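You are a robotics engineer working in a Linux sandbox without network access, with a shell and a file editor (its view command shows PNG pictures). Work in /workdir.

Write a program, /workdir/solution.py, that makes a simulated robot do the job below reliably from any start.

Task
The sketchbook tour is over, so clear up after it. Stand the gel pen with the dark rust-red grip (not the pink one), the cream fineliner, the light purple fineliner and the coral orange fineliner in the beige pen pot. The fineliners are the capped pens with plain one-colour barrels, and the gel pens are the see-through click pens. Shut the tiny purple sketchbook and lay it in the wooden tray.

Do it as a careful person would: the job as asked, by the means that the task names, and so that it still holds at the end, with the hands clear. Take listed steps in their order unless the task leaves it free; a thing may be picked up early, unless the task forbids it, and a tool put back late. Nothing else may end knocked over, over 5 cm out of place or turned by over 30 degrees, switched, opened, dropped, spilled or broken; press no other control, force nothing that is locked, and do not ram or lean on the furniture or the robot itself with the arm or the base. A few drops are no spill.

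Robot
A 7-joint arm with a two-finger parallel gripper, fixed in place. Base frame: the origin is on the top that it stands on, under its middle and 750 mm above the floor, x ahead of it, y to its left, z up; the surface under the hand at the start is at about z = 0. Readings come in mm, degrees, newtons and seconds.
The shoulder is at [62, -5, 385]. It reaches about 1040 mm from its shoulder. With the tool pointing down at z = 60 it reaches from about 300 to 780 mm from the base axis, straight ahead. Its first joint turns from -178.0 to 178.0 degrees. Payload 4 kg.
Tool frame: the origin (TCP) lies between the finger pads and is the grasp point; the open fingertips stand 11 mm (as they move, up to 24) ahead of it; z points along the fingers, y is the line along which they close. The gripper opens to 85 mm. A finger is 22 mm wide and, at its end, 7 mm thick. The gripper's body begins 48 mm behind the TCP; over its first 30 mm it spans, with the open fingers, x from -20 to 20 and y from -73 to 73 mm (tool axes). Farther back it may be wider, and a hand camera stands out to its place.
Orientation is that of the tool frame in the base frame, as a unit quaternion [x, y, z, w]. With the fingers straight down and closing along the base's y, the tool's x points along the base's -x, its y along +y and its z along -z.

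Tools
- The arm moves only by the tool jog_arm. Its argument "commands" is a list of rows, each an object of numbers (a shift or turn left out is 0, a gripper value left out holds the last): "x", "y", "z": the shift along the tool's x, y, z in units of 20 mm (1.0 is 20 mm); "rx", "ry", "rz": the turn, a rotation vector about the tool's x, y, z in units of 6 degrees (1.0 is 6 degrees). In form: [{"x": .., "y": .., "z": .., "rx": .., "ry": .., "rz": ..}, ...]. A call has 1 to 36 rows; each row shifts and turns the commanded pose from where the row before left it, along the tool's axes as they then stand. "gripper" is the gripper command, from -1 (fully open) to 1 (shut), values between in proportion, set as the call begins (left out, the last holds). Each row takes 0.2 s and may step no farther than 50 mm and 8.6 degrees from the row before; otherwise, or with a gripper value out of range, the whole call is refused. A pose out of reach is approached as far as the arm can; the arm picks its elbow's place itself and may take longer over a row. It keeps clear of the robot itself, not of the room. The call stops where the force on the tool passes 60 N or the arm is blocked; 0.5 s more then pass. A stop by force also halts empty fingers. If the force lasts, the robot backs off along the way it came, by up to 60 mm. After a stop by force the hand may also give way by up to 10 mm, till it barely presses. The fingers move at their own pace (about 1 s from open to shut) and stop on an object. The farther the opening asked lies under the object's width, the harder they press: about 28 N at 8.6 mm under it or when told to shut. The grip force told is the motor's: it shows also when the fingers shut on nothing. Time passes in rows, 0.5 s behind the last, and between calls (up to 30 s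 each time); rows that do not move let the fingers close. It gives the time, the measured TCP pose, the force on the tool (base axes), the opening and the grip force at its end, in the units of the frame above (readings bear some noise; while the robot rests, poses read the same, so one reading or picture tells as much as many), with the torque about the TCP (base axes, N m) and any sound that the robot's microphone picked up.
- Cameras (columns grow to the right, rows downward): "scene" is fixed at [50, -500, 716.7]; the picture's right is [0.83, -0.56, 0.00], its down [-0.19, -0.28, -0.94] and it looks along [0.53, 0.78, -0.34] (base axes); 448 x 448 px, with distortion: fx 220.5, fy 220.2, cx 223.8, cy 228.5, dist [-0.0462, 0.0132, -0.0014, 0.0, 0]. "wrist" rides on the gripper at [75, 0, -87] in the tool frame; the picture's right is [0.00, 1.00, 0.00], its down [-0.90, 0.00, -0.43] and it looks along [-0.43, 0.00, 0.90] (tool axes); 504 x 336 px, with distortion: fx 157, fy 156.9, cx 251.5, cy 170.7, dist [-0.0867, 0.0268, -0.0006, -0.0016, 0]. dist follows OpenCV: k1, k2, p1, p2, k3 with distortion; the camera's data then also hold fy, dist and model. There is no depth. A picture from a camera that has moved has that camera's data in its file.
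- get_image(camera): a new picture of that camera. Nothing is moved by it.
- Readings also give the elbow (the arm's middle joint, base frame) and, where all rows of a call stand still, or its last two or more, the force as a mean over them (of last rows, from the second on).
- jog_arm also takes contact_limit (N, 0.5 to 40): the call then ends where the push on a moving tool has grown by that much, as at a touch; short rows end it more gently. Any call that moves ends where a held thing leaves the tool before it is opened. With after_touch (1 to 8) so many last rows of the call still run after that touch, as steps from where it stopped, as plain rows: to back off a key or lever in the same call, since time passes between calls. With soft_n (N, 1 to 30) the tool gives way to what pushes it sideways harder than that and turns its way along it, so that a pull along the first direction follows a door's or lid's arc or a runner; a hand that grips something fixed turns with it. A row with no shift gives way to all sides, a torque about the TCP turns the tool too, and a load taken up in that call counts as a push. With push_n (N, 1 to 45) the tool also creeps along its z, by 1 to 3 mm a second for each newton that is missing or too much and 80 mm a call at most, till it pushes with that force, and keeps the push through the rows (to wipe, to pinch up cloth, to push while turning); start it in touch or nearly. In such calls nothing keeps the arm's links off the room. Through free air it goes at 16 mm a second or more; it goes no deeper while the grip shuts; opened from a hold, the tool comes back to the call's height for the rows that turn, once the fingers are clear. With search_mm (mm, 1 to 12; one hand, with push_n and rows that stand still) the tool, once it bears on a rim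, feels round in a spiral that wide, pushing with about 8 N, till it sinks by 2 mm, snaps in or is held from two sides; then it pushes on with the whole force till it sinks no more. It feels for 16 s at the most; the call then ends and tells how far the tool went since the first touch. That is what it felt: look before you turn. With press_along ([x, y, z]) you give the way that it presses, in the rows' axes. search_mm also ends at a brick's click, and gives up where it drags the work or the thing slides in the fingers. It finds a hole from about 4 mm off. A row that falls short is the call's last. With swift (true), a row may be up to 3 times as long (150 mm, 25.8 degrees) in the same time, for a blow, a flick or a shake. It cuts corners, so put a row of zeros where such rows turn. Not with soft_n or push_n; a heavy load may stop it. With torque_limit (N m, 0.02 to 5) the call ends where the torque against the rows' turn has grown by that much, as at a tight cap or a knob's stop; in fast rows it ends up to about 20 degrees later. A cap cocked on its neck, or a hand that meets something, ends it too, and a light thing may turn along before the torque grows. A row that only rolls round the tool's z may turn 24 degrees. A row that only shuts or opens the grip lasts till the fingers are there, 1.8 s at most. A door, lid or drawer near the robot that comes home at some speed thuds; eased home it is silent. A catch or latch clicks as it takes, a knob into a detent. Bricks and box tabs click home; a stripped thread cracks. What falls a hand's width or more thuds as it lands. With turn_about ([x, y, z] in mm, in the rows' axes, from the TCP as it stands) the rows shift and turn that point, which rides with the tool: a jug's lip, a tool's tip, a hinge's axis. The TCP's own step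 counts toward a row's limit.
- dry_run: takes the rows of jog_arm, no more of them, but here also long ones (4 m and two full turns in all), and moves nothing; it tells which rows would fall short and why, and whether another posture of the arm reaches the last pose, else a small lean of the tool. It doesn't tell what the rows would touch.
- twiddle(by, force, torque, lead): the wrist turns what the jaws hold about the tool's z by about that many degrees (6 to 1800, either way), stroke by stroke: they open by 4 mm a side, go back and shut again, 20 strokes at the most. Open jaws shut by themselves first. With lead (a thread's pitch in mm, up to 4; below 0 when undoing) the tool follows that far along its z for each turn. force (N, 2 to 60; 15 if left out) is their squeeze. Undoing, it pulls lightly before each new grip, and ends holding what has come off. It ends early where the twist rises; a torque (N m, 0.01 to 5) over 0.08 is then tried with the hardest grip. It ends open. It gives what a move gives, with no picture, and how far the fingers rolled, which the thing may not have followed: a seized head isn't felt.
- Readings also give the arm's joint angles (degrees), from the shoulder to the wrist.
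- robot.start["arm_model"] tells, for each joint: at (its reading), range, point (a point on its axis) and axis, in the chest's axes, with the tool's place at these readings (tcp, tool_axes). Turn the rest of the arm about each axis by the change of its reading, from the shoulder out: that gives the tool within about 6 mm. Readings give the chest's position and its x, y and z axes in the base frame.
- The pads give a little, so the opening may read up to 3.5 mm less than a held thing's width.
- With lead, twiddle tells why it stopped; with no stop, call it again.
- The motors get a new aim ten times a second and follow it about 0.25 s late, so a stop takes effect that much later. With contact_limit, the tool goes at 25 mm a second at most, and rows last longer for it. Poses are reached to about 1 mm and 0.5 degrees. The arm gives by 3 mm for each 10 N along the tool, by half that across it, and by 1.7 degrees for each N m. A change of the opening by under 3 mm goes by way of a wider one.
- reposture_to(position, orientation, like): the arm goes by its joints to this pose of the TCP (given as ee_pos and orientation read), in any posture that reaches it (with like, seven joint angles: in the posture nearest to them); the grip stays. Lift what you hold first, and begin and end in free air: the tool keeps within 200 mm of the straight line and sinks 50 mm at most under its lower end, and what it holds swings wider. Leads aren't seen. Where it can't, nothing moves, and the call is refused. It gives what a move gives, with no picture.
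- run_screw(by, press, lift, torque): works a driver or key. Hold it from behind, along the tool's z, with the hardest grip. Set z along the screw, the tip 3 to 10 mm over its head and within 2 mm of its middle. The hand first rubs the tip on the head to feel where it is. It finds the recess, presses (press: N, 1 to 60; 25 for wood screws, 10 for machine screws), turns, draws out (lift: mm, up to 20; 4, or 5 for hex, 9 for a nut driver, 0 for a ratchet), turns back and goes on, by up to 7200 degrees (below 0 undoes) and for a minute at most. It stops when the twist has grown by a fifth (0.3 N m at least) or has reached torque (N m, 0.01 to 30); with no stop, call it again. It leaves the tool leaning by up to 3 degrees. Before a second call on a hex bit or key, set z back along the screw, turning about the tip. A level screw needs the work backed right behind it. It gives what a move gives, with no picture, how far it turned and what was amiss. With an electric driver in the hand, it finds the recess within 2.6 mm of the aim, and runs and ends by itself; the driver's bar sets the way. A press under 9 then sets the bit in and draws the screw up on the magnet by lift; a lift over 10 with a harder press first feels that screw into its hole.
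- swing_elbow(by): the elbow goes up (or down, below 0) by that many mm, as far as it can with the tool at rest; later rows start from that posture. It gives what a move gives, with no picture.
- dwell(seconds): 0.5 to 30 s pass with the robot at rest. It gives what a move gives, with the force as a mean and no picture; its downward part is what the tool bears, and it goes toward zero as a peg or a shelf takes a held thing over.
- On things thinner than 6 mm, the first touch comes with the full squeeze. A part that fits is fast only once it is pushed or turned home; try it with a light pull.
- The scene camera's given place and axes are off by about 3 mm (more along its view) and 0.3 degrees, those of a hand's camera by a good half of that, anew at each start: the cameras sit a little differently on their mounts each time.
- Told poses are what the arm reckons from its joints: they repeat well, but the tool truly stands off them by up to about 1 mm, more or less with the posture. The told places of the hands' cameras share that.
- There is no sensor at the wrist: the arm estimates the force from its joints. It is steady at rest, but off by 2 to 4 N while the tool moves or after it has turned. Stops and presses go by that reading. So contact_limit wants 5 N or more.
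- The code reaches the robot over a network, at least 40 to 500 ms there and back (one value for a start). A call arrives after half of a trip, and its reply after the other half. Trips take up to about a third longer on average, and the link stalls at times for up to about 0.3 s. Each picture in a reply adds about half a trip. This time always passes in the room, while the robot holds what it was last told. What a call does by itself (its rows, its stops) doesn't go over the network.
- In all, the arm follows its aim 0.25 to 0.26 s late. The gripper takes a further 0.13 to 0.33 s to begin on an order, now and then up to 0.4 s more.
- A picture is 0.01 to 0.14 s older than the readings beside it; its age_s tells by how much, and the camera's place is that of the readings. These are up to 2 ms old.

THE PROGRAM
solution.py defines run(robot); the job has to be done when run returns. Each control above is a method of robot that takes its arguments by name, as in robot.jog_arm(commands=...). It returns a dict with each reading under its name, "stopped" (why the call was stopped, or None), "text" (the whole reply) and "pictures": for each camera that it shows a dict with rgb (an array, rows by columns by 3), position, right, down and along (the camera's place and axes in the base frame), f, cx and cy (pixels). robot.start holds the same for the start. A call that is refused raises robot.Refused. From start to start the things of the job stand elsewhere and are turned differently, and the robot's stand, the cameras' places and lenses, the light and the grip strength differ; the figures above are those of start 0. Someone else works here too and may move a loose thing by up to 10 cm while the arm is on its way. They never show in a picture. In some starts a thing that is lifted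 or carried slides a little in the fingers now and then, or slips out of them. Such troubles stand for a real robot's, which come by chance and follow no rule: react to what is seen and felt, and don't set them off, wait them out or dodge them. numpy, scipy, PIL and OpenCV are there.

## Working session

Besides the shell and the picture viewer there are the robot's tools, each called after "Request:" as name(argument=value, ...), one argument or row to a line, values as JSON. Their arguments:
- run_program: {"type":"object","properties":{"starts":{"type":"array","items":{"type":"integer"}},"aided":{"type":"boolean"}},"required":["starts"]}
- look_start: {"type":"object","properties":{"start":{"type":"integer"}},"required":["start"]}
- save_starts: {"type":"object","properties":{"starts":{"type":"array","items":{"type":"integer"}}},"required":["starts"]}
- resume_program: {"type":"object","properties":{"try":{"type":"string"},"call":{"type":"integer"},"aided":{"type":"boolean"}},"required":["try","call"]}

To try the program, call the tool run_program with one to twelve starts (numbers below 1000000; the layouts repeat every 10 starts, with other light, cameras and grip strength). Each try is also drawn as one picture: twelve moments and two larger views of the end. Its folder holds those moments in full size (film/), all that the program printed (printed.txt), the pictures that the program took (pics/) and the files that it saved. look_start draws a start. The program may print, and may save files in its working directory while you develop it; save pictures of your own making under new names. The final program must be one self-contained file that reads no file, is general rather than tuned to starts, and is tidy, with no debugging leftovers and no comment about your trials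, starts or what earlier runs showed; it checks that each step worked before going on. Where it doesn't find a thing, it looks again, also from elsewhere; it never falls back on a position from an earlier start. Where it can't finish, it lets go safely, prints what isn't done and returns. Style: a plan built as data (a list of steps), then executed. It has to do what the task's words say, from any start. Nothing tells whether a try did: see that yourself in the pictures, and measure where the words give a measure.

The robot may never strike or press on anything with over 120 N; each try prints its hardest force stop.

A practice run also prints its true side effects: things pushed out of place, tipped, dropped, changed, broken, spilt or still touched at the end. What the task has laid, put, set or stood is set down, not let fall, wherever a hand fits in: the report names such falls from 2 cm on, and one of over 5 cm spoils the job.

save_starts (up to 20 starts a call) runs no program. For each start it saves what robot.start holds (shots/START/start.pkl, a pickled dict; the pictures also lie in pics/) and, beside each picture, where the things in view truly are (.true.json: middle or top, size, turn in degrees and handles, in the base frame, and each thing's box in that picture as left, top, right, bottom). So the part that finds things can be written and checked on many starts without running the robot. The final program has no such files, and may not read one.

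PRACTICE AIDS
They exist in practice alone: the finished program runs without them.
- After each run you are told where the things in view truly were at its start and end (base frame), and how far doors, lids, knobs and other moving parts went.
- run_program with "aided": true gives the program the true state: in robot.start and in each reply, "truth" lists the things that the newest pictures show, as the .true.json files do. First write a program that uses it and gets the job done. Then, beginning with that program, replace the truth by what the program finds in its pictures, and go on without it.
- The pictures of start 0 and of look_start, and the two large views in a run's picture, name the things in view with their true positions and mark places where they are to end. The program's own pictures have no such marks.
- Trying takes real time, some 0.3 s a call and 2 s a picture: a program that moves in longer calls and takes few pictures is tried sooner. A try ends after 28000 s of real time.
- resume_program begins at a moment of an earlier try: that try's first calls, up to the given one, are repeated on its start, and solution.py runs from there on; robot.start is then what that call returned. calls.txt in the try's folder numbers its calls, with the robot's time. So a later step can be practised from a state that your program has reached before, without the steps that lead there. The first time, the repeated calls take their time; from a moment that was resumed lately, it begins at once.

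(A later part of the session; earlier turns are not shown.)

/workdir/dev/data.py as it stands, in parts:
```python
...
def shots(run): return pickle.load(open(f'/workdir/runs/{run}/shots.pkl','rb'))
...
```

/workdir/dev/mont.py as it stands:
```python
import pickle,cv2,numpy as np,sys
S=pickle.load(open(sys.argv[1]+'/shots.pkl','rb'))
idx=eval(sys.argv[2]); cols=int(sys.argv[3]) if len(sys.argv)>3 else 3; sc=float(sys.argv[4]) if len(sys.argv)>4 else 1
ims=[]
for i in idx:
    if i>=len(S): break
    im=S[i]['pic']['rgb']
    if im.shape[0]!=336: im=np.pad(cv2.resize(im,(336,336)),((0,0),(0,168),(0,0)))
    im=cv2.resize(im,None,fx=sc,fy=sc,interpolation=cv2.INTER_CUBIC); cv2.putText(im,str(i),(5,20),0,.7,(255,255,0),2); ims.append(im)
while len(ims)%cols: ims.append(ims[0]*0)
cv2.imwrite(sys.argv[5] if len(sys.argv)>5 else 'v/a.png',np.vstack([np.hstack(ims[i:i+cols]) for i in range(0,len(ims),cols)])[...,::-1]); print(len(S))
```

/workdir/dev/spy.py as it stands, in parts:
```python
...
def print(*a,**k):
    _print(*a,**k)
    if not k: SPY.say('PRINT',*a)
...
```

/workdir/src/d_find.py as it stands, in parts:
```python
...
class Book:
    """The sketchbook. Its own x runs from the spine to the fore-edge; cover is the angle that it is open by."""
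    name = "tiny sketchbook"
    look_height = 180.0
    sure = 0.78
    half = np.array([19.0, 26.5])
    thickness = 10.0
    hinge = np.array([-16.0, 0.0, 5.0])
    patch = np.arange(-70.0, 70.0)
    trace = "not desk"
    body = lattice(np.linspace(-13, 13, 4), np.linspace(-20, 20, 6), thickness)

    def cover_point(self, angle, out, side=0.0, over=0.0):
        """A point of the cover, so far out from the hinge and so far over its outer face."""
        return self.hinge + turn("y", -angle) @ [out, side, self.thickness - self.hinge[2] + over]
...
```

Request:
run_program(
  starts=[11,15],
  aided=true,
)

```text
start 11: the program crashed; ended at 250 s after 127 calls; force stops 0; side effects: none; picture: runs/005_start11/film.png
truly, at the start (base frame, mm): gel pen middle [531.0, 134.0, 6.0], turned -97.0 degrees; pen pot middle [584.0, 598.0, 44.0], turned -86.0 degrees; fineliner pen middle [696.0, 312.0, 5.0], turned -168.0 degrees; fineliner pen middle [674.0, 295.0, 5.0], turned -179.0 degrees; fineliner pen middle [663.0, 332.0, 5.0], turned 0.0 degrees; tiny sketchbook cover middle [560.0, 270.0, 18.0], turned to 115.0 degrees (shut 0.0, open 180.0); wooden display tray middle [295.0, 268.0, 9.0], turned -97.0 degrees; tin lid middle [354.0, -85.0, 26.0], turned -125.0 degrees; stapler lever middle [492.0, -266.0, 35.0], turned to -9.0 degrees (shut -9.0, open 0.0); round tin middle [354.0, -85.0, 14.0], turned -125.0 degrees; stapler middle [495.0, -269.0, 17.0], turned -135.0 degrees; tiny notebook cover middle [438.0, 10.0, 7.0], turned to -0.0 degrees (shut 0.0, open 180.0); embosser lever middle [402.0, -360.0, 54.0], turned to -14.0 degrees (shut -14.0, open 0.0); eraser middle [262.0, -148.0, 6.0], turned -65.0 degrees; fineliner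 pen middle [659.0, -65.0, 5.0], turned 47.0 degrees; fineliner pen middle [669.0, -44.0, 5.0], turned 46.0 degrees
truly, at the end (base frame, mm): gel pen middle [584.0, 605.0, 58.0], turned -17.0 degrees; pen pot middle [584.0, 598.0, 44.0], turned -86.0 degrees; fineliner pen middle [595.0, 619.0, 74.0], turned -4.0 degrees; fineliner pen middle [561.0, 610.0, 75.0], turned 0.0 degrees; tiny sketchbook cover middle [560.0, 270.0, 18.0], turned to 115.0 degrees (shut 0.0, open 180.0); tiny sketchbook middle [579.0, 289.0, 3.0], turned -134.0 degrees; wooden display tray middle [295.0, 268.0, 9.0], turned -97.0 degrees; fourteenth tiny sketchbook leaf middle [578.0, 289.0, 9.0], turned to -0.0 degrees (shut 0.0, open 180.0); tiny sketchbook charm middle [585.0, 252.0, 5.0], turned to 0.0 degrees (shut -70.0, open 70.0); cobalt gel pen middle [546.0, 222.0, 7.0], turned 106.0 degrees; gel pen middle [521.0, 193.0, 7.0], turned 93.0 degrees; fineliner pen middle [634.0, 268.0, 5.0], turned 165.0 degrees; pen cap middle [648.0, 319.0, 6.0], turned 165.0 degrees; navy gel pen middle [543.0, 173.0, 6.0], turned -89.0 degrees; light gel pen middle [521.0, 158.0, 6.0], turned -92.0 degrees; navy pen button middle [611.0, 176.0, 5.0], slid to -0.0 (shut 0.0, open 6.0)
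truly, parts that move: tiny sketchbook cover turns from 0 (shut) to 180 (open) degrees: 115 at the start, 115 to 115 on the way, 115 at the end; stapler lever turns from -9 (shut) to 0 (open) degrees: -9 at the start, -9 to -9 on the way, -9 at the end; tiny notebook cover turns from 0 (shut) to 180 (open) degrees: -0 at the start, -0 to -0 on the way, -0 at the end; embosser lever turns from -14 (shut) to 0 (open) degrees: -14 at the start, -14 to -14 on the way, -14 at the end; fourteenth tiny sketchbook leaf turns from 0 (shut) to 180 (open) degrees: -0 at the start, -0 to -0 on the way, -0 at the end; coral pen button slides from 0 (shut) to 6 (open) mm: -0 at the start, -0 to -0 on the way, -0 at the end; tiny sketchbook charm turns from -70 (shut) to 70 (open) degrees: 0 at the start, 0 to 0 on the way, 0 at the end; sky pen button slides from 0 (shut) to 6 (open) mm: -0 at the start, -0 to -0 on the way, -0 at the end
standing rust-red gel pen 0.9808641672134399
standing cream fineliner 0.9903582334518433
standing light purple fineliner 1.0
standing coral fineliner 1.0
Traceback (most recent call last):
  File "solution.py", line 1213, in run
    try: _run(SPY)
         ~~~~^^^^^
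  File "solution.py", line 1165, in run
    undone = [step.aim for step in PLAN if not carry_out(job, step)]
                                               ~~~~~~~~~^^^^^^^^^^^
  File "solution.py", line 1204, in carry_out
    SPY.say('STEP',step.aim); return _co(job,step)
                                     ~~~^^^^^^^^^^
  File "solution.py", line 1154, in carry_out
    step.action(job, *step.arguments)
    ~~~~~~~~~~~^^^^^^^^^^^^^^^^^^^^^^
  File "solution.py", line 1081, in shut_book
    option = self.approach(BOOK, lambda found, view: cover_strokes(found), 0)
  File "solution.py", line 990, in approach
    option, joints = self.arm.choose(options_for(found, view), opening)
                                     ~~~~~~~~~~~^^^^^^^^^^^^^
  File "solution.py", line 1081, in <lambda>
    option = self.approach(BOOK, lambda found, view: cover_strokes(found), 0)
                                                     ~~~~~~~~~~~~~^^^^^^^
  File "solution.py", line 938, in cover_strokes
    edge = BOOK.cover_point(found.cover, BOOK.cover_width)
                                         ^^^^^^^^^^^^^^^^
AttributeError: 'Book' object has no attribute 'cover_width'. Did you mean: 'cover_point'?

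start 15: the program crashed; ended at 216 s after 121 calls; force stops 0; side effects: none; picture: runs/005_start15/film.png
truly, at the start (base frame, mm): gel pen middle [630.0, 280.0, 6.0], turned 38.0 degrees; pen pot middle [402.0, 5.0, 44.0], turned 176.0 degrees; fineliner pen middle [387.0, 272.0, 5.0], turned -33.0 degrees; fineliner pen middle [415.0, 268.0, 5.0], turned -44.0 degrees; fineliner pen middle [397.0, 234.0, 5.0], turned 135.0 degrees; tiny sketchbook cover middle [513.0, 205.0, 18.0], turned to 115.0 degrees (shut 0.0, open 180.0); tiny sketchbook middle [486.0, 205.0, 3.0], turned 1.0 degrees; wooden display tray middle [823.0, -76.0, 9.0], turned -29.0 degrees
truly, at the end (base frame, mm): pen pot middle [402.0, 5.0, 44.0], turned 176.0 degrees; fineliner pen middle [421.0, -1.0, 70.0], turned -179.0 degrees; fineliner pen middle [401.0, -17.0, 72.0], turned -165.0 degrees; fineliner pen middle [414.0, -4.0, 81.0], turned -137.0 degrees; tiny sketchbook cover middle [513.0, 205.0, 18.0], turned to 115.0 degrees (shut 0.0, open 180.0); tiny sketchbook middle [486.0, 205.0, 3.0], turned 1.0 degrees; wooden display tray middle [823.0, -76.0, 9.0], turned -29.0 degrees; pen cap middle [423.0, 227.0, 6.0], turned -55.0 degrees; fourteenth tiny sketchbook leaf middle [486.0, 205.0, 9.0], turned to -0.0 degrees (shut 0.0, open 180.0); fineliner pen middle [467.0, 257.0, 5.0], turned -55.0 degrees; tiny sketchbook charm middle [508.0, 236.0, 5.0], turned to 0.0 degrees (shut -70.0, open 70.0); cobalt gel pen middle [557.0, 229.0, 7.0], turned -119.0 degrees; navy pen button middle [543.0, 307.0, 5.0], slid to -0.0 (shut 0.0, open 6.0); gel pen middle [595.0, 232.0, 7.0], turned -132.0 degrees; navy gel pen middle [594.0, 261.0, 6.0],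 turned 46.0 degrees; light gel pen middle [619.0, 257.0, 6.0], turned 43.0 degrees
truly, parts that move: tiny sketchbook cover turns from 0 (shut) to 180 (open) degrees: 115 at the start, 115 to 115 on the way, 115 at the end; fourteenth tiny sketchbook leaf turns from 0 (shut) to 180 (open) degrees: -0 at the start, -0 to -0 on the way, -0 at the end; tiny notebook cover turns from 0 (shut) to 180 (open) degrees: -0 at the start, -0 to -0 on the way, -0 at the end; tiny sketchbook charm turns from -70 (shut) to 70 (open) degrees: 0 at the start, 0 to 0 on the way, 0 at the end; navy pen button slides from 0 (shut) to 6 (open) mm: -0 at the start, -0 to -0 on the way, -0 at the end; rust pen button slides from 0 (shut) to 6 (open) mm: -0 at the start, -0 to -0 on the way, -0 at the end; coral pen button slides from 0 (shut) to 6 (open) mm: -0 at the start, -0 to -0 on the way, -0 at the end; cobalt pen button slides from 0 (shut) to 6 (open) mm: -0 at the start, -0 to -0 on the way, -0 at the end
standing rust-red gel pen 0.8727371692657471
standing cream fineliner 1.0
standing light purple fineliner 1.0
standing coral fineliner 1.0
Traceback (most recent call last):
  File "solution.py", line 1213, in run
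    try: _run(SPY)
         ~~~~^^^^^
  File "solution.py", line 1165, in run
    undone = [step.aim for step in PLAN if not carry_out(job, step)]
                                               ~~~~~~~~~^^^^^^^^^^^
  File "solution.py", line 1204, in carry_out
    SPY.say('STEP',step.aim); return _co(job,step)
                                     ~~~^^^^^^^^^^
  File "solution.py", line 1154, in carry_out
    step.action(job, *step.arguments)
    ~~~~~~~~~~~^^^^^^^^^^^^^^^^^^^^^^
  File "solution.py", line 1081, in shut_book
    option = self.approach(BOOK, lambda found, view: cover_strokes(found), 0)
  File "solution.py", line 990, in approach
    option, joints = self.arm.choose(options_for(found, view), opening)
                                     ~~~~~~~~~~~^^^^^^^^^^^^^
  File "solution.py", line 1081, in <lambda>
    option = self.approach(BOOK, lambda found, view: cover_strokes(found), 0)
                                                     ~~~~~~~~~~~~~^^^^^^^
  File "solution.py", line 938, in cover_strokes
    edge = BOOK.cover_point(found.cover, BOOK.cover_width)
                                         ^^^^^^^^^^^^^^^^
AttributeError: 'Book' object has no attribute 'cover_width'. Did you mean: 'cover_point'?
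```

```bash
cd /workdir && sed -i 's/^    thickness = 10.0$/    thickness = 10.0\n    cover_width = 35.0/' src/d_find.py && cat src/*.py dev/spy.py > solution.py; cut -c1-190 runs/005_start11/log.txt | sed -n 1,100p; python dev/mont.py runs/005_start11 "range(2,38)" 6 0.55 v/a.png
```

```text
STEP find the pen pot
    find pen pot 0.72 [587.8 599.    0. ] az 0.0 c 0 0.3s
    find pen pot 0.49 [ 333. -479.    0.] az 0.0 c 0 0.2s
  shot 2 scene
    find pen pot 0.72 [587.8 599.    0. ] az 0.0 c 0 0.2s
    choose cost 20 None [49. 56.  0. 42. -0. 83.  0.] 0.1s
  rep  9.2 [496.4, 495.2, 271.3] F [-0.2, -2.6, 4.4] w 85.1 q [48 56 -1 41  1 83  0]  
  shot 3 wrist
    find pen pot 0.98 [584.6 599.1   0. ] az 0.0 c 0 0.3s
    choose cost 20 None [49. 60.  0. 44. -0. 75.  0.] 0.0s
  rep  11.3 [501.8, 504.4, 201.4] F [-0.2, -1.3, 3.3] w 85.1 q [48 61 -1 44  1 75  0]  
  shot 4 wrist
    find pen pot 1.00 [583.8 598.5   0. ] az 0.0 c 0 0.2s
STEP find the tray
    find wooden tray 0.87 [297.2 272.5   0. ] az 83.0 c 0 0.2s
    find wooden tray 0.94 [295.5 263.4   0. ] az 82.2 c 0 0.1s
    find wooden tray 0.88 [297.2 272.4   0. ] az 83.0 c 0 0.1s
    find wooden tray 0.92 [297.5 274.8   0. ] az 82.5 c 0 0.1s
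    find wooden tray 0.46 [300.1 276.4   0. ] az 83.8 c 0 0.1s
    choose cost 15 None [ 58.  25.   0. 120.  -0.  36. -99.] 0.1s
  rep  16.2 [384.8, 436.4, 206.6] F [-1.5, -1.5, 2.9] w 85.1 q [ 53  43   0  82   0  55 -50]  
  rep  19.6 [250.7, 303.1, 202.4] F [0.2, -3.7, 2.4] w 85.1 q [ 58  24   0 120   0  35 -99]  
  shot 5 wrist
    find wooden tray 0.92 [294.7 267.2   0. ] az 82.8 c 0 0.1s
STEP find the sketchbook
    find tiny sketchbook 0.49 [-98.7 -54.9  -0. ] az 9.0 c 11 1.1s
    find tiny sketchbook 0.52 [511.4 203.4   0. ] az 98.9 c 123 0.3s
    find tiny sketchbook 0.39 [-96.8  -3.3  -0. ] az 169.1 c 0 1.1s
    find tiny sketchbook 0.83 [577.  289.1   0. ] az 45.0 c 108 0.3s
    find tiny sketchbook 0.86 [577.6 291.5   0. ] az 41.2 c 98 0.4s
    find tiny sketchbook 0.00 [0. 0. 0.] az 0.0 c 0 0.0s
    choose cost 10 None [ 34.  54.   0.  84.  -0.  42. -50.] 0.0s
  rep  27.0 [514.5, 308.6, 91.9] F [0.1, -2.7, 1.4] w 85.1 q [ 34  54   0  84  -1  42 -49]  
  shot 6 wrist
    find tiny sketchbook 0.98 [579.  289.5   0. ] az 46.1 c 116 0.7s
STEP stand the rust-red gel pen in the pot
    find rust-red gel pen 0.51 [537.1 134.4   0. ] az 172.6 c 0 0.1s
    find rust-red gel pen 0.44 [ 221.  -126.8    0. ] az 325.5 c 0 0.1s
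    find rust-red gel pen 0.49 [663.1 345.3   0. ] az 90.2 c 0 0.1s
    find rust-red gel pen 0.45 [663.5 342.5   0. ] az 90.6 c 0 0.1s
    find rust-red gel pen 0.12 [217.5 -12.9   0. ] az 221.2 c 0 0.1s
    find rust-red gel pen 1.00 [534.8 130.1   0. ] az 173.0 c 0 0.1s
    choose cost 10 None [ 21.  43.   0. 106.  -0.  31. -51.] 0.0s
  rep  30.8 [478.2, 161.6, 112.0] F [-0.5, -1.6, 3.3] w 85.1 q [ 22  43   1 106  -1  31 -50]  
  shot 7 wrist
    find rust-red gel pen 1.00 [535.7 132.1   0. ] az 172.4 c 0 0.2s
    choose cost 0 (21.0, 114.0) [  2.  55. -20.  83.  23.  47. 143.] 0.0s
  rep  42.2 [599.7, 123.6, 106.7] F [0.1, 0.1, 2.2] w 85.1 q [  1  55 -21  83  23  46 142]  
  shot 8 wrist
    find rust-red gel pen 1.00 [534.1 132.8   0. ] az 172.5 c 0 0.1s
  jog {'gripper': 0.51} 44.7 [599.5, 123.7, 106.7] F [0.0, -0.1, 1.5] w 21.1 q [  1  55 -21  83  23  46 142]  {'mean force': [0.01, 0.4, 1.51]}
  jog  46.0 [576.4, 126.8, 47.5] F [0.0, 0.4, 1.8] w 21.1 q [  3  59 -18  88  26  38 139]  
  shot 9 wrist
    stays rust-red gel pen True 0.0s
  jog  47.4 [577.2, 127.8, 44.5] F [0.6, 1.2, -0.4] w 21.1 q [  3  59 -18  88  26  38 139]  
  jog {'contact_limit': 6.0} 50.4 [577.4, 126.6, 24.2] F [-1.1, -2.9, 1.2] w 21.1 q [  3  62 -18  87  27  36 138] stopped in row 10: the force on the tool changed by as much as was asked; th
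  jog  51.3 [576.9, 126.3, 25.4] F [-1.3, -3.4, 0.2] w 21.1 q [  3  61 -18  87  27  36 138]  
  jog {'gripper': 1.0} 52.9 [577.1, 126.5, 25.7] F [-1.1, -3.1, 0.3] w 14.1 q [  3  61 -18  87  27  36 138]  {'mean force': [-0.94, -3.43, 0.01]}
  jog  54.0 [577.3, 125.5, 41.1] F [-0.7, -0.7, 0.5] w 14.1 q [  3  60 -18  88  26  37 139]  
  jog  55.3 [577.2, 126.5, 101.0] F [-0.4, -3.3, -0.9] w 14.1 q [  1  54 -21  88  25  44 140]  
  shot 10 wrist
    choose cost 0 90 [ 24.  62.   0.  78.  86. -59. 136.] 0.1s
  rep  57.0 [603.5, 128.1, 141.8] F [-0.5, -1.8, -0.8] w 14.1 q [  1  50 -22  87  26  44 140]  
  rep  60.5 [777.7, 314.5, 193.3] F [-0.2, -2.2, 1.1] w 14.1 q [ 14  55  -9  82  58  -8 135]  
  rep  64.6 [583.8, 526.1, 235.4] F [-0.9, -1.4, -2.7] w 14.1 q [ 23  62  -2  77  87 -58 135]  
  shot 11 wrist
    find pen pot 0.82 [584.2 598.6   0. ] az 0.0 c 0 0.1s
  jog  66.8 [591.0, 608.5, 225.8] F [-2.5, -0.3, -1.0] w 14.1 q [ 30  67  -2  65  87 -52 128]  
  shot 12 wrist
  jog  68.9 [590.8, 605.0, 173.4] F [-1.0, -1.8, -0.8] w 14.1 q [ 30  72  -2  64  85 -52 133]  
  jog {'contact_limit': 6.0} 73.7 [590.5, 606.1, 124.4] F [-2.1, -1.0, 1.4] w 14.1 q [ 29  78  -3  61  83 -53 136]  
  shot 13 wrist
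    stays pen pot True 0.0s
  jog {'gripper': 0.39} 75.2 [590.6, 606.1, 124.9] F [-2.1, -1.0, 1.5] w 25.5 q [ 29  78  -3  61  83 -53 136]  {'mean force': [-2.04, -1.03, 1.53]}
  jog  76.7 [590.8, 568.3, 153.5] F [-1.1, -1.3, 0.3] w 25.5 q [ 26  73  -3  68  84 -55 139]  
  jog  78.3 [583.2, 525.9, 235.5] F [-1.1, 0.2, 1.0] w 25.5 q [ 24  62  -1  78  86 -58 136]  
  jog {'gripper': -1.0} 80.2 [583.5, 526.1, 235.3] F [-1.7, 0.2, -0.4] w 85.1 q [ 24  62  -1  78  86 -58 136]  {'mean force': [-1.28, 0.22, 0.13]}
  shot 14 wrist
PRINT standing rust-red gel pen 0.9808641672134399
STEP stand the cream fineliner in the pot
    find cream fineliner 0.87 [594.8 807.6   0. ] az 224.5 c 0 0.3s
    find cream fineliner 0.96 [696.6 310.1   0. ] az 101.9 c 0 0.3s
    find cream fineliner 0.99 [697.  309.3   0. ] az 101.1 c 0 0.3s
    find cream fineliner 0.60 [389.5 601.    0. ] az 405.2 c 0 0.3s
    find cream fineliner 0.40 [241.4 -14.8   0. ] az 399.3 c 0 0.3s
    find cream fineliner 0.65 [701.  298.3   0. ] az 280.7 c 0 0.3s
    choose cost 6 None [26. 62.  0. 58. -0. 60.  0.] 0.1s
  rep  87.0 [827.7, 357.5, 180.0] F [0.4, -1.6, 2.6] w 84.7 q [25 62  1 68 39  0 71]  
  rep  91.4 [639.2, 281.1, 111.7] F [-0.7, -2.5, 4.1] w 84.7 q [26 62 -1 58  0 60  0]  
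  shot 15 wrist
    find cream fineliner 1.00 [695.9 315.1   0. ] az 102.0 c 0 0.2s
    choose cost 0 (17.0, 120.0) [21. 72.  0. 37. -0. 71. 81.] 0.0s
  rep  97.0 [709.1, 251.6, 106.2] F [-0.1, -2.5, 3.6] w 84.7 q [21 72 -1 38  1 71 81]  
  shot 16 wrist
    find cream fineliner 1.00 [695.1 314.7   0. ] az 101.7 c 0 0.1s
  jog {'gripper': 0.6} 99.4 [709.3, 251.8, 106.5] F [-0.2, -2.0, 3.5] w 17.0 q [21 72 -1 37  1 71 81]  {'mean force': [-0.37, -1.89, 3.63]}
  jog  100.8 [704.3, 270.5, 49.0] F [0.1, -1.0, 2.3] w 17.0 q [22 77 -1 36  1 68 78]  
  shot 17 wrist
    stays cream fineliner True 0.0s
  jog  102.1 [704.3, 271.0, 44.0] F [-0.7, -0.7, 3.0] w 17.0 q [22 77 -1 37  1 66 79]  
40
```

View /workdir/v/a.png

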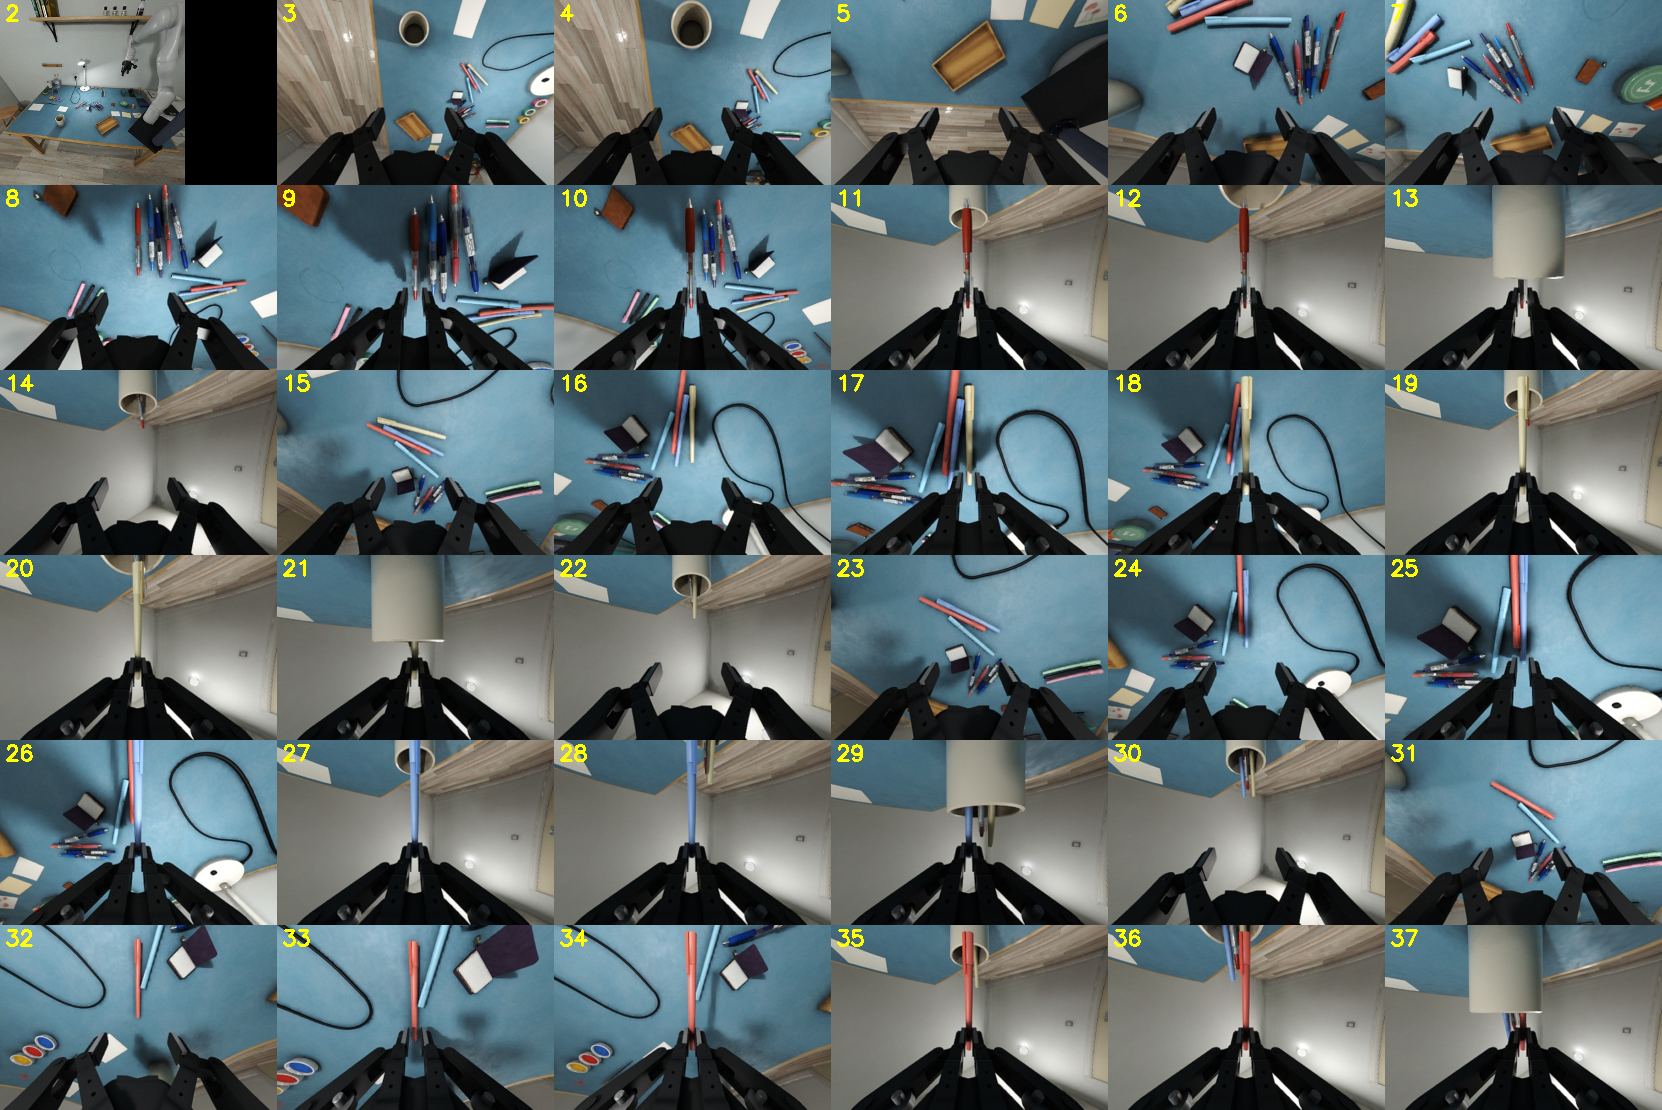

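Request:
run_program(
  starts=[12,13,16,20],
  aided=true,
)

```text
start 12: the program ran to its end; ended at 314 s after 168 calls; force stops 0; side effects: none; picture: runs/006_start12/film.png
truly, at the start (base frame, mm): gel pen middle [531.0, 134.0, 6.0], turned -97.0 degrees; pen pot middle [520.0, 629.0, 44.0], turned 127.0 degrees; fineliner pen middle [696.0, 312.0, 5.0], turned -168.0 degrees; fineliner pen middle [674.0, 295.0, 5.0], turned -179.0 degrees; fineliner pen middle [663.0, 332.0, 5.0], turned 0.0 degrees; tiny sketchbook cover middle [560.0, 270.0, 18.0], turned to 115.0 degrees (shut 0.0, open 180.0); wooden display tray middle [373.0, 355.0, 9.0], turned 66.0 degrees; gel pen middle [521.0, 194.0, 7.0], turned 93.0 degrees; cobalt gel pen middle [546.0, 222.0, 7.0], turned 106.0 degrees; light gel pen middle [521.0, 158.0, 6.0], turned -92.0 degrees; navy gel pen middle [543.0, 173.0, 6.0], turned -89.0 degrees; fourteenth tiny sketchbook leaf middle [578.0, 289.0, 9.0], turned to -0.0 degrees (shut 0.0, open 180.0); fineliner pen middle [635.0, 268.0, 5.0], turned 165.0 degrees; lamp arm middle [875.0, 142.0, 428.0], turned to -0.0 degrees (shut 0.0, open 50.0); drawing card middle [329.0, 96.0, 0.0], turned -131.0 degrees
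truly, at the end (base frame, mm): gel pen middle [524.0, 637.0, 58.0], turned -39.0 degrees; pen pot middle [520.0, 629.0, 44.0], turned 127.0 degrees; fineliner pen middle [512.0, 648.0, 72.0], turned 0.0 degrees; fineliner pen middle [534.0, 649.0, 74.0], turned -6.0 degrees; fineliner pen middle [504.0, 640.0, 74.0], turned -5.0 degrees; tiny sketchbook cover middle [372.0, 356.0, 15.0], turned to 0.0 degrees (shut 0.0, open 180.0); tiny sketchbook middle [372.0, 355.0, 8.0], turned 156.0 degrees; wooden display tray middle [373.0, 355.0, 9.0], turned 66.0 degrees; coral pen button middle [453.0, 189.0, 5.0], slid to -0.0 (shut 0.0, open 6.0); cobalt pen button middle [480.0, 203.0, 5.0], slid to -0.0 (shut 0.0, open 6.0); drawing card middle [329.0, 96.0, 0.0], turned -131.0 degrees; gel pen middle [521.0, 194.0, 7.0], turned 93.0 degrees; cobalt gel pen middle [546.0, 222.0, 7.0], turned 106.0 degrees; light gel pen middle [521.0, 158.0, 6.0], turned -92.0 degrees; navy gel pen middle [543.0, 173.0, 6.0], turned -89.0 degrees; fineliner pen middle [634.0, 268.0, 5.0], turned 165.0 degrees
truly, parts that move: tiny sketchbook cover turns from 0 (shut) to 180 (open) degrees: 115 at the start, -0 to 115 on the way, 0 at the end; fourteenth tiny sketchbook leaf turns from 0 (shut) to 180 (open) degrees: -0 at the start, -0 to -0 on the way, -0 at the end; lamp arm turns from 0 (shut) to 50 (open) degrees: -0 at the start, -0 to -0 on the way, -0 at the end; tiny sketchbook charm turns from -70 (shut) to 70 (open) degrees: 0 at the start, -70 to 0.2 on the way, -0 at the end; navy pen button slides from 0 (shut) to 6 (open) mm: -0 at the start, -0 to -0 on the way, -0 at the end; tiny notebook cover turns from 0 (shut) to 180 (open) degrees: -0 at the start, -0 to -0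 on the way, -0 at the end; sky pen button slides from 0 (shut) to 6 (open) mm: -0 at the start, -0 to -0 on the way, -0 at the end; rust pen button slides from 0 (shut) to 6 (open) mm: -0 at the start, -0 to -0 on the way, -0 at the end
standing rust-red gel pen 0.9319942593574524
standing cream fineliner 0.9994082450866699
standing light purple fineliner 0.968995213508606
standing coral fineliner 1.0
shut 0.09999999999999787 Sighting(score=np.float64(0.9555251598358154), centre=array([580.6, 290.7,   0. ]), azimuth=np.float64(45.5786112296156), cover=0.0)
down [-0.5 -0.1 -1.4]
laid Sighting(score=np.float64(0.8902065753936768), centre=array([375.4, 354.9,   8. ]), azimuth=np.float64(154.87959093391555), cover=0.0)
All done.

start 13: the program ran to its end; ended at 330 s after 170 calls; force stops 0; side effects: none; picture: runs/006_start13/film.png
truly, at the start (base frame, mm): gel pen middle [531.0, 134.0, 6.0], turned -97.0 degrees; pen pot middle [507.0, 578.0, 44.0], turned -158.0 degrees; fineliner pen middle [696.0, 312.0, 5.0], turned -168.0 degrees; fineliner pen middle [674.0, 295.0, 5.0], turned -179.0 degrees; fineliner pen middle [663.0, 332.0, 5.0], turned 0.0 degrees; tiny sketchbook cover middle [560.0, 270.0, 18.0], turned to 115.0 degrees (shut 0.0, open 180.0); wooden display tray middle [318.0, 349.0, 9.0], turned -53.0 degrees; tin lid middle [354.0, -85.0, 26.0], turned -125.0 degrees; tiny notebook cover middle [438.0, 10.0, 7.0], turned to -0.0 degrees (shut 0.0, open 180.0); round tin middle [354.0, -85.0, 14.0], turned -125.0 degrees; stapler lever middle [492.0, -266.0, 35.0], turned to -9.0 degrees (shut -9.0, open 0.0); drawing card middle [329.0, 95.0, 0.0], turned -131.0 degrees; fineliner pen middle [659.0, -65.0, 5.0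], turned 47.0 degrees; light gel pen middle [521.0, 158.0, 6.0], turned -92.0 degrees; fineliner pen middle [669.0, -44.0, 5.0], turned 46.0 degrees; fineliner pen middle [679.0, -22.0, 5.0], turned 44.0 degrees
truly, at the end (base frame, mm): gel pen middle [511.0, 586.0, 58.0], turned -40.0 degrees; pen pot middle [507.0, 578.0, 44.0], turned -158.0 degrees; fineliner pen middle [499.0, 592.0, 70.0], turned -11.0 degrees; fineliner pen middle [520.0, 598.0, 74.0], turned -11.0 degrees; fineliner pen middle [486.0, 591.0, 74.0], turned -9.0 degrees; tiny sketchbook cover middle [318.0, 350.0, 14.0], turned to -0.0 degrees (shut 0.0, open 180.0); tiny sketchbook middle [318.0, 350.0, 8.0], turned -144.0 degrees; wooden display tray middle [318.0, 349.0, 9.0], turned -53.0 degrees; drawing card middle [329.0, 95.0, 0.0], turned -131.0 degrees; gel pen middle [521.0, 193.0, 7.0], turned 93.0 degrees; cobalt gel pen middle [546.0, 222.0, 7.0], turned 106.0 degrees; light gel pen middle [521.0, 159.0, 6.0], turned -91.0 degrees; drawing card middle [244.0, 18.0, 0.0], turned -142.0 degrees; navy gel pen middle [543.0, 173.0, 6.0], turned -89.0 degrees; tiny notebook cover middle [438.0, 10.0, 7.0], turned to -0.0 degrees (shut 0.0, open 180.0); tiny notebook middle [438.0, 10.0, 3.0], turned -143.0 degrees
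truly, parts that move: tiny sketchbook cover turns from 0 (shut) to 180 (open) degrees: 115 at the start, -0 to 115 on the way, -0 at the end; tiny notebook cover turns from 0 (shut) to 180 (open) degrees: -0 at the start, -0 to -0 on the way, -0 at the end; stapler lever turns from -9 (shut) to 0 (open) degrees: -9 at the start, -9 to -9 on the way, -9 at the end; fourteenth tiny sketchbook leaf turns from 0 (shut) to 180 (open) degrees: -0 at the start, -0 to -0 on the way, -0 at the end; tiny sketchbook charm turns from -70 (shut) to 70 (open) degrees: 0 at the start, -70 to 0.3 on the way, -0 at the end; navy pen button slides from 0 (shut) to 6 (open) mm: -0 at the start, -0 to -0 on the way, -0 at the end; sky pen button slides from 0 (shut) to 6 (open) mm: -0 at the start, -0 to -0 on the way, -0 at the end; rust pen button slides from 0 (shut) to 6 (open) mm: -0 at the start, -0 to -0 on the way, -0 at the end
standing rust-red gel pen 0.9820432662963867
standing cream fineliner 1.0
standing light purple fineliner 1.0
standing coral fineliner 1.0
shut 0.3000000000000007 Sighting(score=np.float64(0.9467850923538208), centre=array([581.5, 292. ,   0. ]), azimuth=np.float64(225.3522763938261), cover=0.0)
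down [ 0.5  0.8 -1.5]
laid Sighting(score=np.float64(0.8862196207046509), centre=array([320.6, 352.4,   8. ]), azimuth=np.float64(216.2061052687042), cover=0.0)
All done.

start 16: the program ran to its end; ended at 290 s after 178 calls; force stops 0; side effects: none; picture: runs/006_start16/film.png
truly, at the start (base frame, mm): gel pen middle [531.0, 134.0, 6.0], turned -97.0 degrees; pen pot middle [530.0, 387.0, 44.0], turned 51.0 degrees; fineliner pen middle [696.0, 312.0, 5.0], turned -168.0 degrees; fineliner pen middle [674.0, 295.0, 5.0], turned -179.0 degrees; fineliner pen middle [663.0, 332.0, 5.0], turned 0.0 degrees; tiny sketchbook cover middle [560.0, 270.0, 18.0], turned to 115.0 degrees (shut 0.0, open 180.0); wooden display tray middle [299.0, 405.0, 9.0], turned -115.0 degrees; tiny notebook cover middle [438.0, 10.0, 7.0], turned to -0.0 degrees (shut 0.0, open 180.0); tin lid middle [354.0, -85.0, 26.0], turned -125.0 degrees; light gel pen middle [521.0, 158.0, 6.0], turned -92.0 degrees; fineliner pen middle [659.0, -65.0, 5.0], turned 47.0 degrees; round tin middle [354.0, -85.0, 14.0], turned -125.0 degrees; fineliner pen middle [669.0, -43.0, 5.0], turned 46.0 degrees; fineliner pen middle [679.0, -22.0, 5.0], turned 44.0 degrees; navy gel pen middle [543.0, 173.0, 6.0], turned -89.0 degrees; gel pen middle [521.0, 194.0, 7.0], turned 93.0 degrees
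truly, at the end (base frame, mm): pen pot middle [530.0, 387.0, 44.0], turned 51.0 degrees; tiny sketchbook cover middle [301.0, 405.0, 15.0], turned to 0.1 degrees (shut 0.0, open 180.0); wooden display tray middle [299.0, 405.0, 9.0], turned -115.0 degrees; cobalt gel pen middle [546.0, 222.0, 7.0], turned 106.0 degrees; gel pen middle [521.0, 194.0, 7.0], turned 93.0 degrees; light gel pen middle [521.0, 159.0, 6.0], turned -92.0 degrees; navy gel pen middle [543.0, 173.0, 6.0], turned -89.0 degrees; drawing card middle [329.0, 96.0, 0.0], turned -131.0 degrees; pen cap middle [647.0, 319.0, 6.0], turned 166.0 degrees; fineliner pen middle [634.0, 268.0, 5.0], turned 165.0 degrees; tiny notebook cover middle [438.0, 10.0, 7.0], turned to -0.0 degrees (shut 0.0, open 180.0); drawing card middle [244.0, 18.0, 0.0], turned -142.0 degrees
truly, parts that move: tiny sketchbook cover turns from 0 (shut) to 180 (open) degrees: 115 at the start, -0 to 115 on the way, 0.1 at the end; tiny notebook cover turns from 0 (shut) to 180 (open) degrees: -0 at the start, -0 to -0 on the way, -0 at the end; fourteenth tiny sketchbook leaf turns from 0 (shut) to 180 (open) degrees: -0 at the start, -0 to -0 on the way, -0 at the end; tiny sketchbook charm turns from -70 (shut) to 70 (open) degrees: 0 at the start, -70 to 0.5 on the way, -0 at the end; rust pen button slides from 0 (shut) to 6 (open) mm: -0 at the start, -0 to -0 on the way, -0 at the end; sky pen button slides from 0 (shut) to 6 (open) mm: -0 at the start, -0 to -0 on the way, -0 at the end; coral pen button slides from 0 (shut) to 6 (open) mm: -0 at the start, -0 to -0 on the way, -0 at the end; cobalt pen button slides from 0 (shut) to 6 (open) mm: -0 at the start, -0 to -0 on the way, -0 at the end
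standing rust-red gel pen 0.9511477947235107
standing cream fineliner 1.0
standing light purple fineliner 0.9914904832839966
standing coral fineliner 1.0
shut 0.2972170003986605 Sighting(score=np.float64(0.9530925750732422), centre=array([581.6, 295.8,   0. ]), azimuth=np.float64(45.608662451070735), cover=0.0)
down [-0.2  0.9  2.9]
laid Sighting(score=np.float64(0.8890379071235657), centre=array([298.9, 406.2,   8. ]), azimuth=np.float64(334.80928492478307), cover=0.0)
All done.

start 20: the program ran to its end; ended at 338 s after 181 calls; force stops 0; side effects: none; picture: runs/006_start20/film.png
truly, at the start (base frame, mm): gel pen middle [730.0, 280.0, 6.0], turned 38.0 degrees; pen pot middle [409.0, 75.0, 44.0], turned 96.0 degrees; fineliner pen middle [487.0, 272.0, 5.0], turned -33.0 degrees; fineliner pen middle [515.0, 268.0, 5.0], turned -44.0 degrees; fineliner pen middle [497.0, 234.0, 5.0], turned 135.0 degrees; tiny sketchbook cover middle [613.0, 205.0, 18.0], turned to 115.0 degrees (shut 0.0, open 180.0); tiny sketchbook middle [586.0, 205.0, 3.0], turned 1.0 degrees; wooden display tray middle [897.0, 31.0, 9.0], turned -15.0 degrees; lamp arm middle [481.0, 518.0, 428.0], turned to -0.0 degrees (shut 0.0, open 50.0); pen cap middle [516.0, 233.0, 6.0], turned -60.0 degrees; pen cap middle [475.0, 228.0, 6.0], turned -44.0 degrees; fourteenth tiny sketchbook leaf middle [586.0, 205.0, 9.0], turned to -0.0 degrees (shut 0.0, open 180.0); pen cap middle [456.0, 225.0, 6.0], turned -33.0 degrees; fineliner pen middle [562.0, 259.0, 5.0], turned -60.0 degrees; pen cap middle [537.0, 276.0, 6.0], turned 135.0 degrees; cobalt gel pen middle [657.0, 229.0, 7.0], turned -119.0 degrees
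truly, at the end (base frame, mm): gel pen middle [411.0, 68.0, 58.0], turned -178.0 degrees; pen pot middle [409.0, 75.0, 44.0], turned 96.0 degrees; fineliner pen middle [429.0, 63.0, 74.0], turned -150.0 degrees; fineliner pen middle [409.0, 51.0, 73.0], turned -152.0 degrees; fineliner pen middle [435.0, 73.0, 76.0], turned -155.0 degrees; tiny sketchbook cover middle [891.0, 32.0, 14.0], turned to -0.0 degrees (shut 0.0, open 180.0); wooden display tray middle [897.0, 32.0, 9.0], turned -15.0 degrees; drawing card middle [900.0, 165.0, 0.0], turned 4.0 degrees; gel pen middle [695.0, 232.0, 7.0], turned -132.0 degrees; cobalt gel pen middle [657.0, 229.0, 7.0], turned -119.0 degrees; light gel pen middle [719.0, 257.0, 6.0], turned 43.0 degrees; navy gel pen middle [694.0, 261.0, 6.0], turned 46.0 degrees; drawing card middle [1015.0, 160.0, 0.0], turned -7.0 degrees; tiny notebook cover middle [883.0, 302.0, 7.0], turned to -0.0 degrees (shut 0.0, open 180.0); tiny notebook middle [884.0, 303.0, 3.0], turned -8.0 degrees; fineliner pen middle [562.0, 259.0, 5.0], turned -60.0 degrees
truly, parts that move: tiny sketchbook cover turns from 0 (shut) to 180 (open) degrees: 115 at the start, -0 to 115 on the way, -0 at the end; lamp arm turns from 0 (shut) to 50 (open) degrees: -0 at the start, -0 to -0 on the way, -0 at the end; fourteenth tiny sketchbook leaf turns from 0 (shut) to 180 (open) degrees: -0 at the start, -0 to -0 on the way, -0 at the end; tiny sketchbook charm turns from -70 (shut) to 70 (open) degrees: 0 at the start, -70 to 0.4 on the way, -0 at the end; sky pen button slides from 0 (shut) to 6 (open) mm: -0 at the start, -0 to -0 on the way, -0 at the end; tiny notebook cover turns from 0 (shut) to 180 (open) degrees: -0 at the start, -0 to -0 on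 the way, -0 at the end; navy pen button slides from 0 (shut) to 6 (open) mm: -0 at the start, -0 to -0 on the way, -0 at the end; rust pen button slides from 0 (shut) to 6 (open) mm: -0 at the start, -0 to -0 on the way, -0 at the end
standing rust-red gel pen 0.926552414894104
standing cream fineliner 1.0
standing light purple fineliner 1.0
standing coral fineliner 1.0
shut -0.3000000000000007 Sighting(score=np.float64(0.9510014057159424), centre=array([583.3, 204.2,   0. ]), azimuth=np.float64(0.7030475382820647), cover=0.0)
down [ 0.6 -0.2 -2.5]
laid Sighting(score=np.float64(0.927485466003418), centre=array([892.5,  31.2,   8. ]), azimuth=np.float64(165.58461406774282), cover=0.0)
All done.
```

```bash
cd /workdir && cat > dev/ana.py <<'E'
exec(open('/workdir/dev/data.py').read())
np.set_printoptions(precision=0,suppress=True,linewidth=250)
for run in sys.argv[1:]:
    S=shots(run.split('/')[-1]); print(run); prev=None; out=[]; last={}
    for i,sh in enumerate(S):
        T=sh['truth'] or []
        for t in T:
            if t['name'] in('pen pot','wooden display tray'):
                c=np.array(t['centre'])
                if t['name'] in last and np.linalg.norm(c-last[t['name']][0])>4: print('  MOVED',i,t['name'],last[t['name']],c,t['yaw'])
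                last[t['name']]=(c,t['yaw'])
        held=(5<sh['w']<15.5 or 35<sh['w']<56) and sh['cam']=='wrist'
        if held:
            c=[(sh['R'].T@(np.array(t['centre'])-sh['p']),t) for t in T if t['name'] in('gel pen','fineliner pen','tiny sketchbook','tiny sketchbook cover')]
            c=[x for x in c if abs(x[0][1])<7 and np.linalg.norm(x[0])<90]
            if c:
                x=min(c,key=lambda x:abs(x[0][1])); out.append(f"{i}:{x[0][0]:.0f},{x[0][2]:.0f}")
            else: out.append(f'{i}:-')
        elif out and out[-1]!='|': out.append('|')
    print('  ',*out)
E
python dev/ana.py runs/005* runs/006*; grep -B6 "PRINT down" runs/006_start16/log.txt | cut -c1-220; grep -B12 "PRINT shut" runs/006_start16/log.txt | cut -c1-220
```

```text
runs/005_start11
   10:47,20 11:48,19 12:48,20 13:48,19 | 18:42,20 19:43,21 20:43,20 21:42,20 | 26:56,20 27:57,19 28:57,19 29:57,19 | 34:41,21 35:41,21 36:40,20 37:41,20 |
runs/005_start15
   10:47,18 11:47,18 12:47,18 13:47,18 | 18:41,21 19:41,21 20:41,21 21:41,20 | 26:56,20 27:56,20 28:56,19 29:57,20 | 34:43,21 35:42,20 36:42,20 37:42,19 |
runs/006_start12
   10:46,20 11:46,21 12:47,20 13:46,21 | 18:42,20 19:42,21 20:41,21 21:42,21 | 26:57,20 27:57,21 28:57,21 29:57,21 | 34:40,20 35:40,22 36:40,21 37:40,21 | 46:-11,32 47:-2,13 48:-12,31 49:-12,32 |
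runs/006_start13
   10:48,20 11:48,21 12:48,20 13:48,20 | 18:42,21 19:41,21 20:41,20 21:41,21 | 26:57,21 27:57,21 28:57,21 29:56,21 | 34:42,21 35:42,21 36:42,20 37:42,20 | 46:-12,32 47:-3,13 48:-3,13 49:-4,12 |
runs/006_start16
   12:46,21 13:47,21 14:46,21 15:46,21 | 20:43,20 21:43,20 22:43,20 23:43,19 | 28:57,21 29:57,20 30:57,21 31:57,21 | 36:43,20 37:41,19 38:42,19 39:42,19 | 48:-3,21 49:-0,13 50:-1,15 51:-1,14 |
runs/006_start20
   14:47,18 15:47,18 16:47,18 17:47,18 | 22:42,19 23:42,19 24:42,19 25:42,19 | 30:58,19 31:58,19 32:58,19 33:58,20 | 38:41,20 39:41,20 40:41,20 41:40,20 | 50:-0,17 51:1,14 | 53:1,17 54:3,22 55:3,22 56:4,22 |
    find wooden tray 0.93 [297.6 405.2   0. ] az 64.8 c 0 0.1s
  jog  275.4 [302.0, 402.9, 71.6] F [-2.3, -3.4, 1.0] w 49.6 q [ 48  52  -3  99 -22  35 124]  
  shot 51 wrist
    stays wooden tray True 0.0s
  jog  276.4 [303.3, 402.9, 53.5] F [-2.6, -3.4, 2.0] w 49.6 q [ 47  54  -4  98 -22  33 125]  
  jog {'contact_limit': 6.0} 279.2 [302.3, 403.8, 33.8] F [-1.5, -0.6, 0.1] w 49.6 q [ 47  57  -4  98 -22  31 125] stopped in row 11: the force on the tool changed by as much as was asked; the commanded po {'stopped in r
PRINT down [-0.2  0.9  2.9]
  shot 43 wrist
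    stays tiny sketchbook True 0.0s
  jog {'contact_limit': 6.0} 230.7 [542.7, 252.1, 53.5] F [0.5, 0.3, -1.0] w 0.0 q [ 17  63  -1  74 -20  55 -46]  
  jog {'contact_limit': 8} 236.3 [579.1, 291.0, 45.1] F [-0.8, -1.2, -0.3] w 0.0 q [ 20  69   0  60 -20  62 -51]  
  jog {'contact_limit': 6.0} 238.1 [577.7, 289.6, 36.8] F [0.1, 0.4, 2.8] w 0.0 q [ 20  70   0  61 -20  61 -51] stopped in row 6: the force on the tool changed by as much as was asked; the commanded pos {'heard': 'thud',
  jog  239.7 [577.0, 290.2, 106.6] F [3.0, 0.1, -0.7] w 0.0 q [ 20  63   0  62 -20  66 -53]  
  jog {'gripper': -1.0} 241.7 [577.3, 290.1, 106.8] F [1.8, -0.2, -1.1] w 85.3 q [ 20  63   0  62 -20  66 -53]  {'mean force': [2.1, -0.04, -0.87]}
    choose cost 6 None [29. 52.  0. 89.  0. 39.  0.] 0.0s
  rep  245.3 [543.8, 270.6, 133.2] F [0.0, 0.4, -0.5] w 85.3 q [28 48 -2 88  2 39 -1]  
  rep  246.2 [521.8, 257.1, 91.5] F [0.6, 1.0, 0.6] w 85.3 q [28 52 -2 89  2 39 -1]  
  shot 44 wrist
    find tiny sketchbook 0.95 [581.6 295.8   0. ] az 45.6 c 0 1.1s
PRINT shut 0.2972170003986605 Sighting(score=np.float64(0.9530925750732422), centre=array([581.6, 295.8,   0. ]), azimuth=np.float64(45.608662451070735), cover=0.0)
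```

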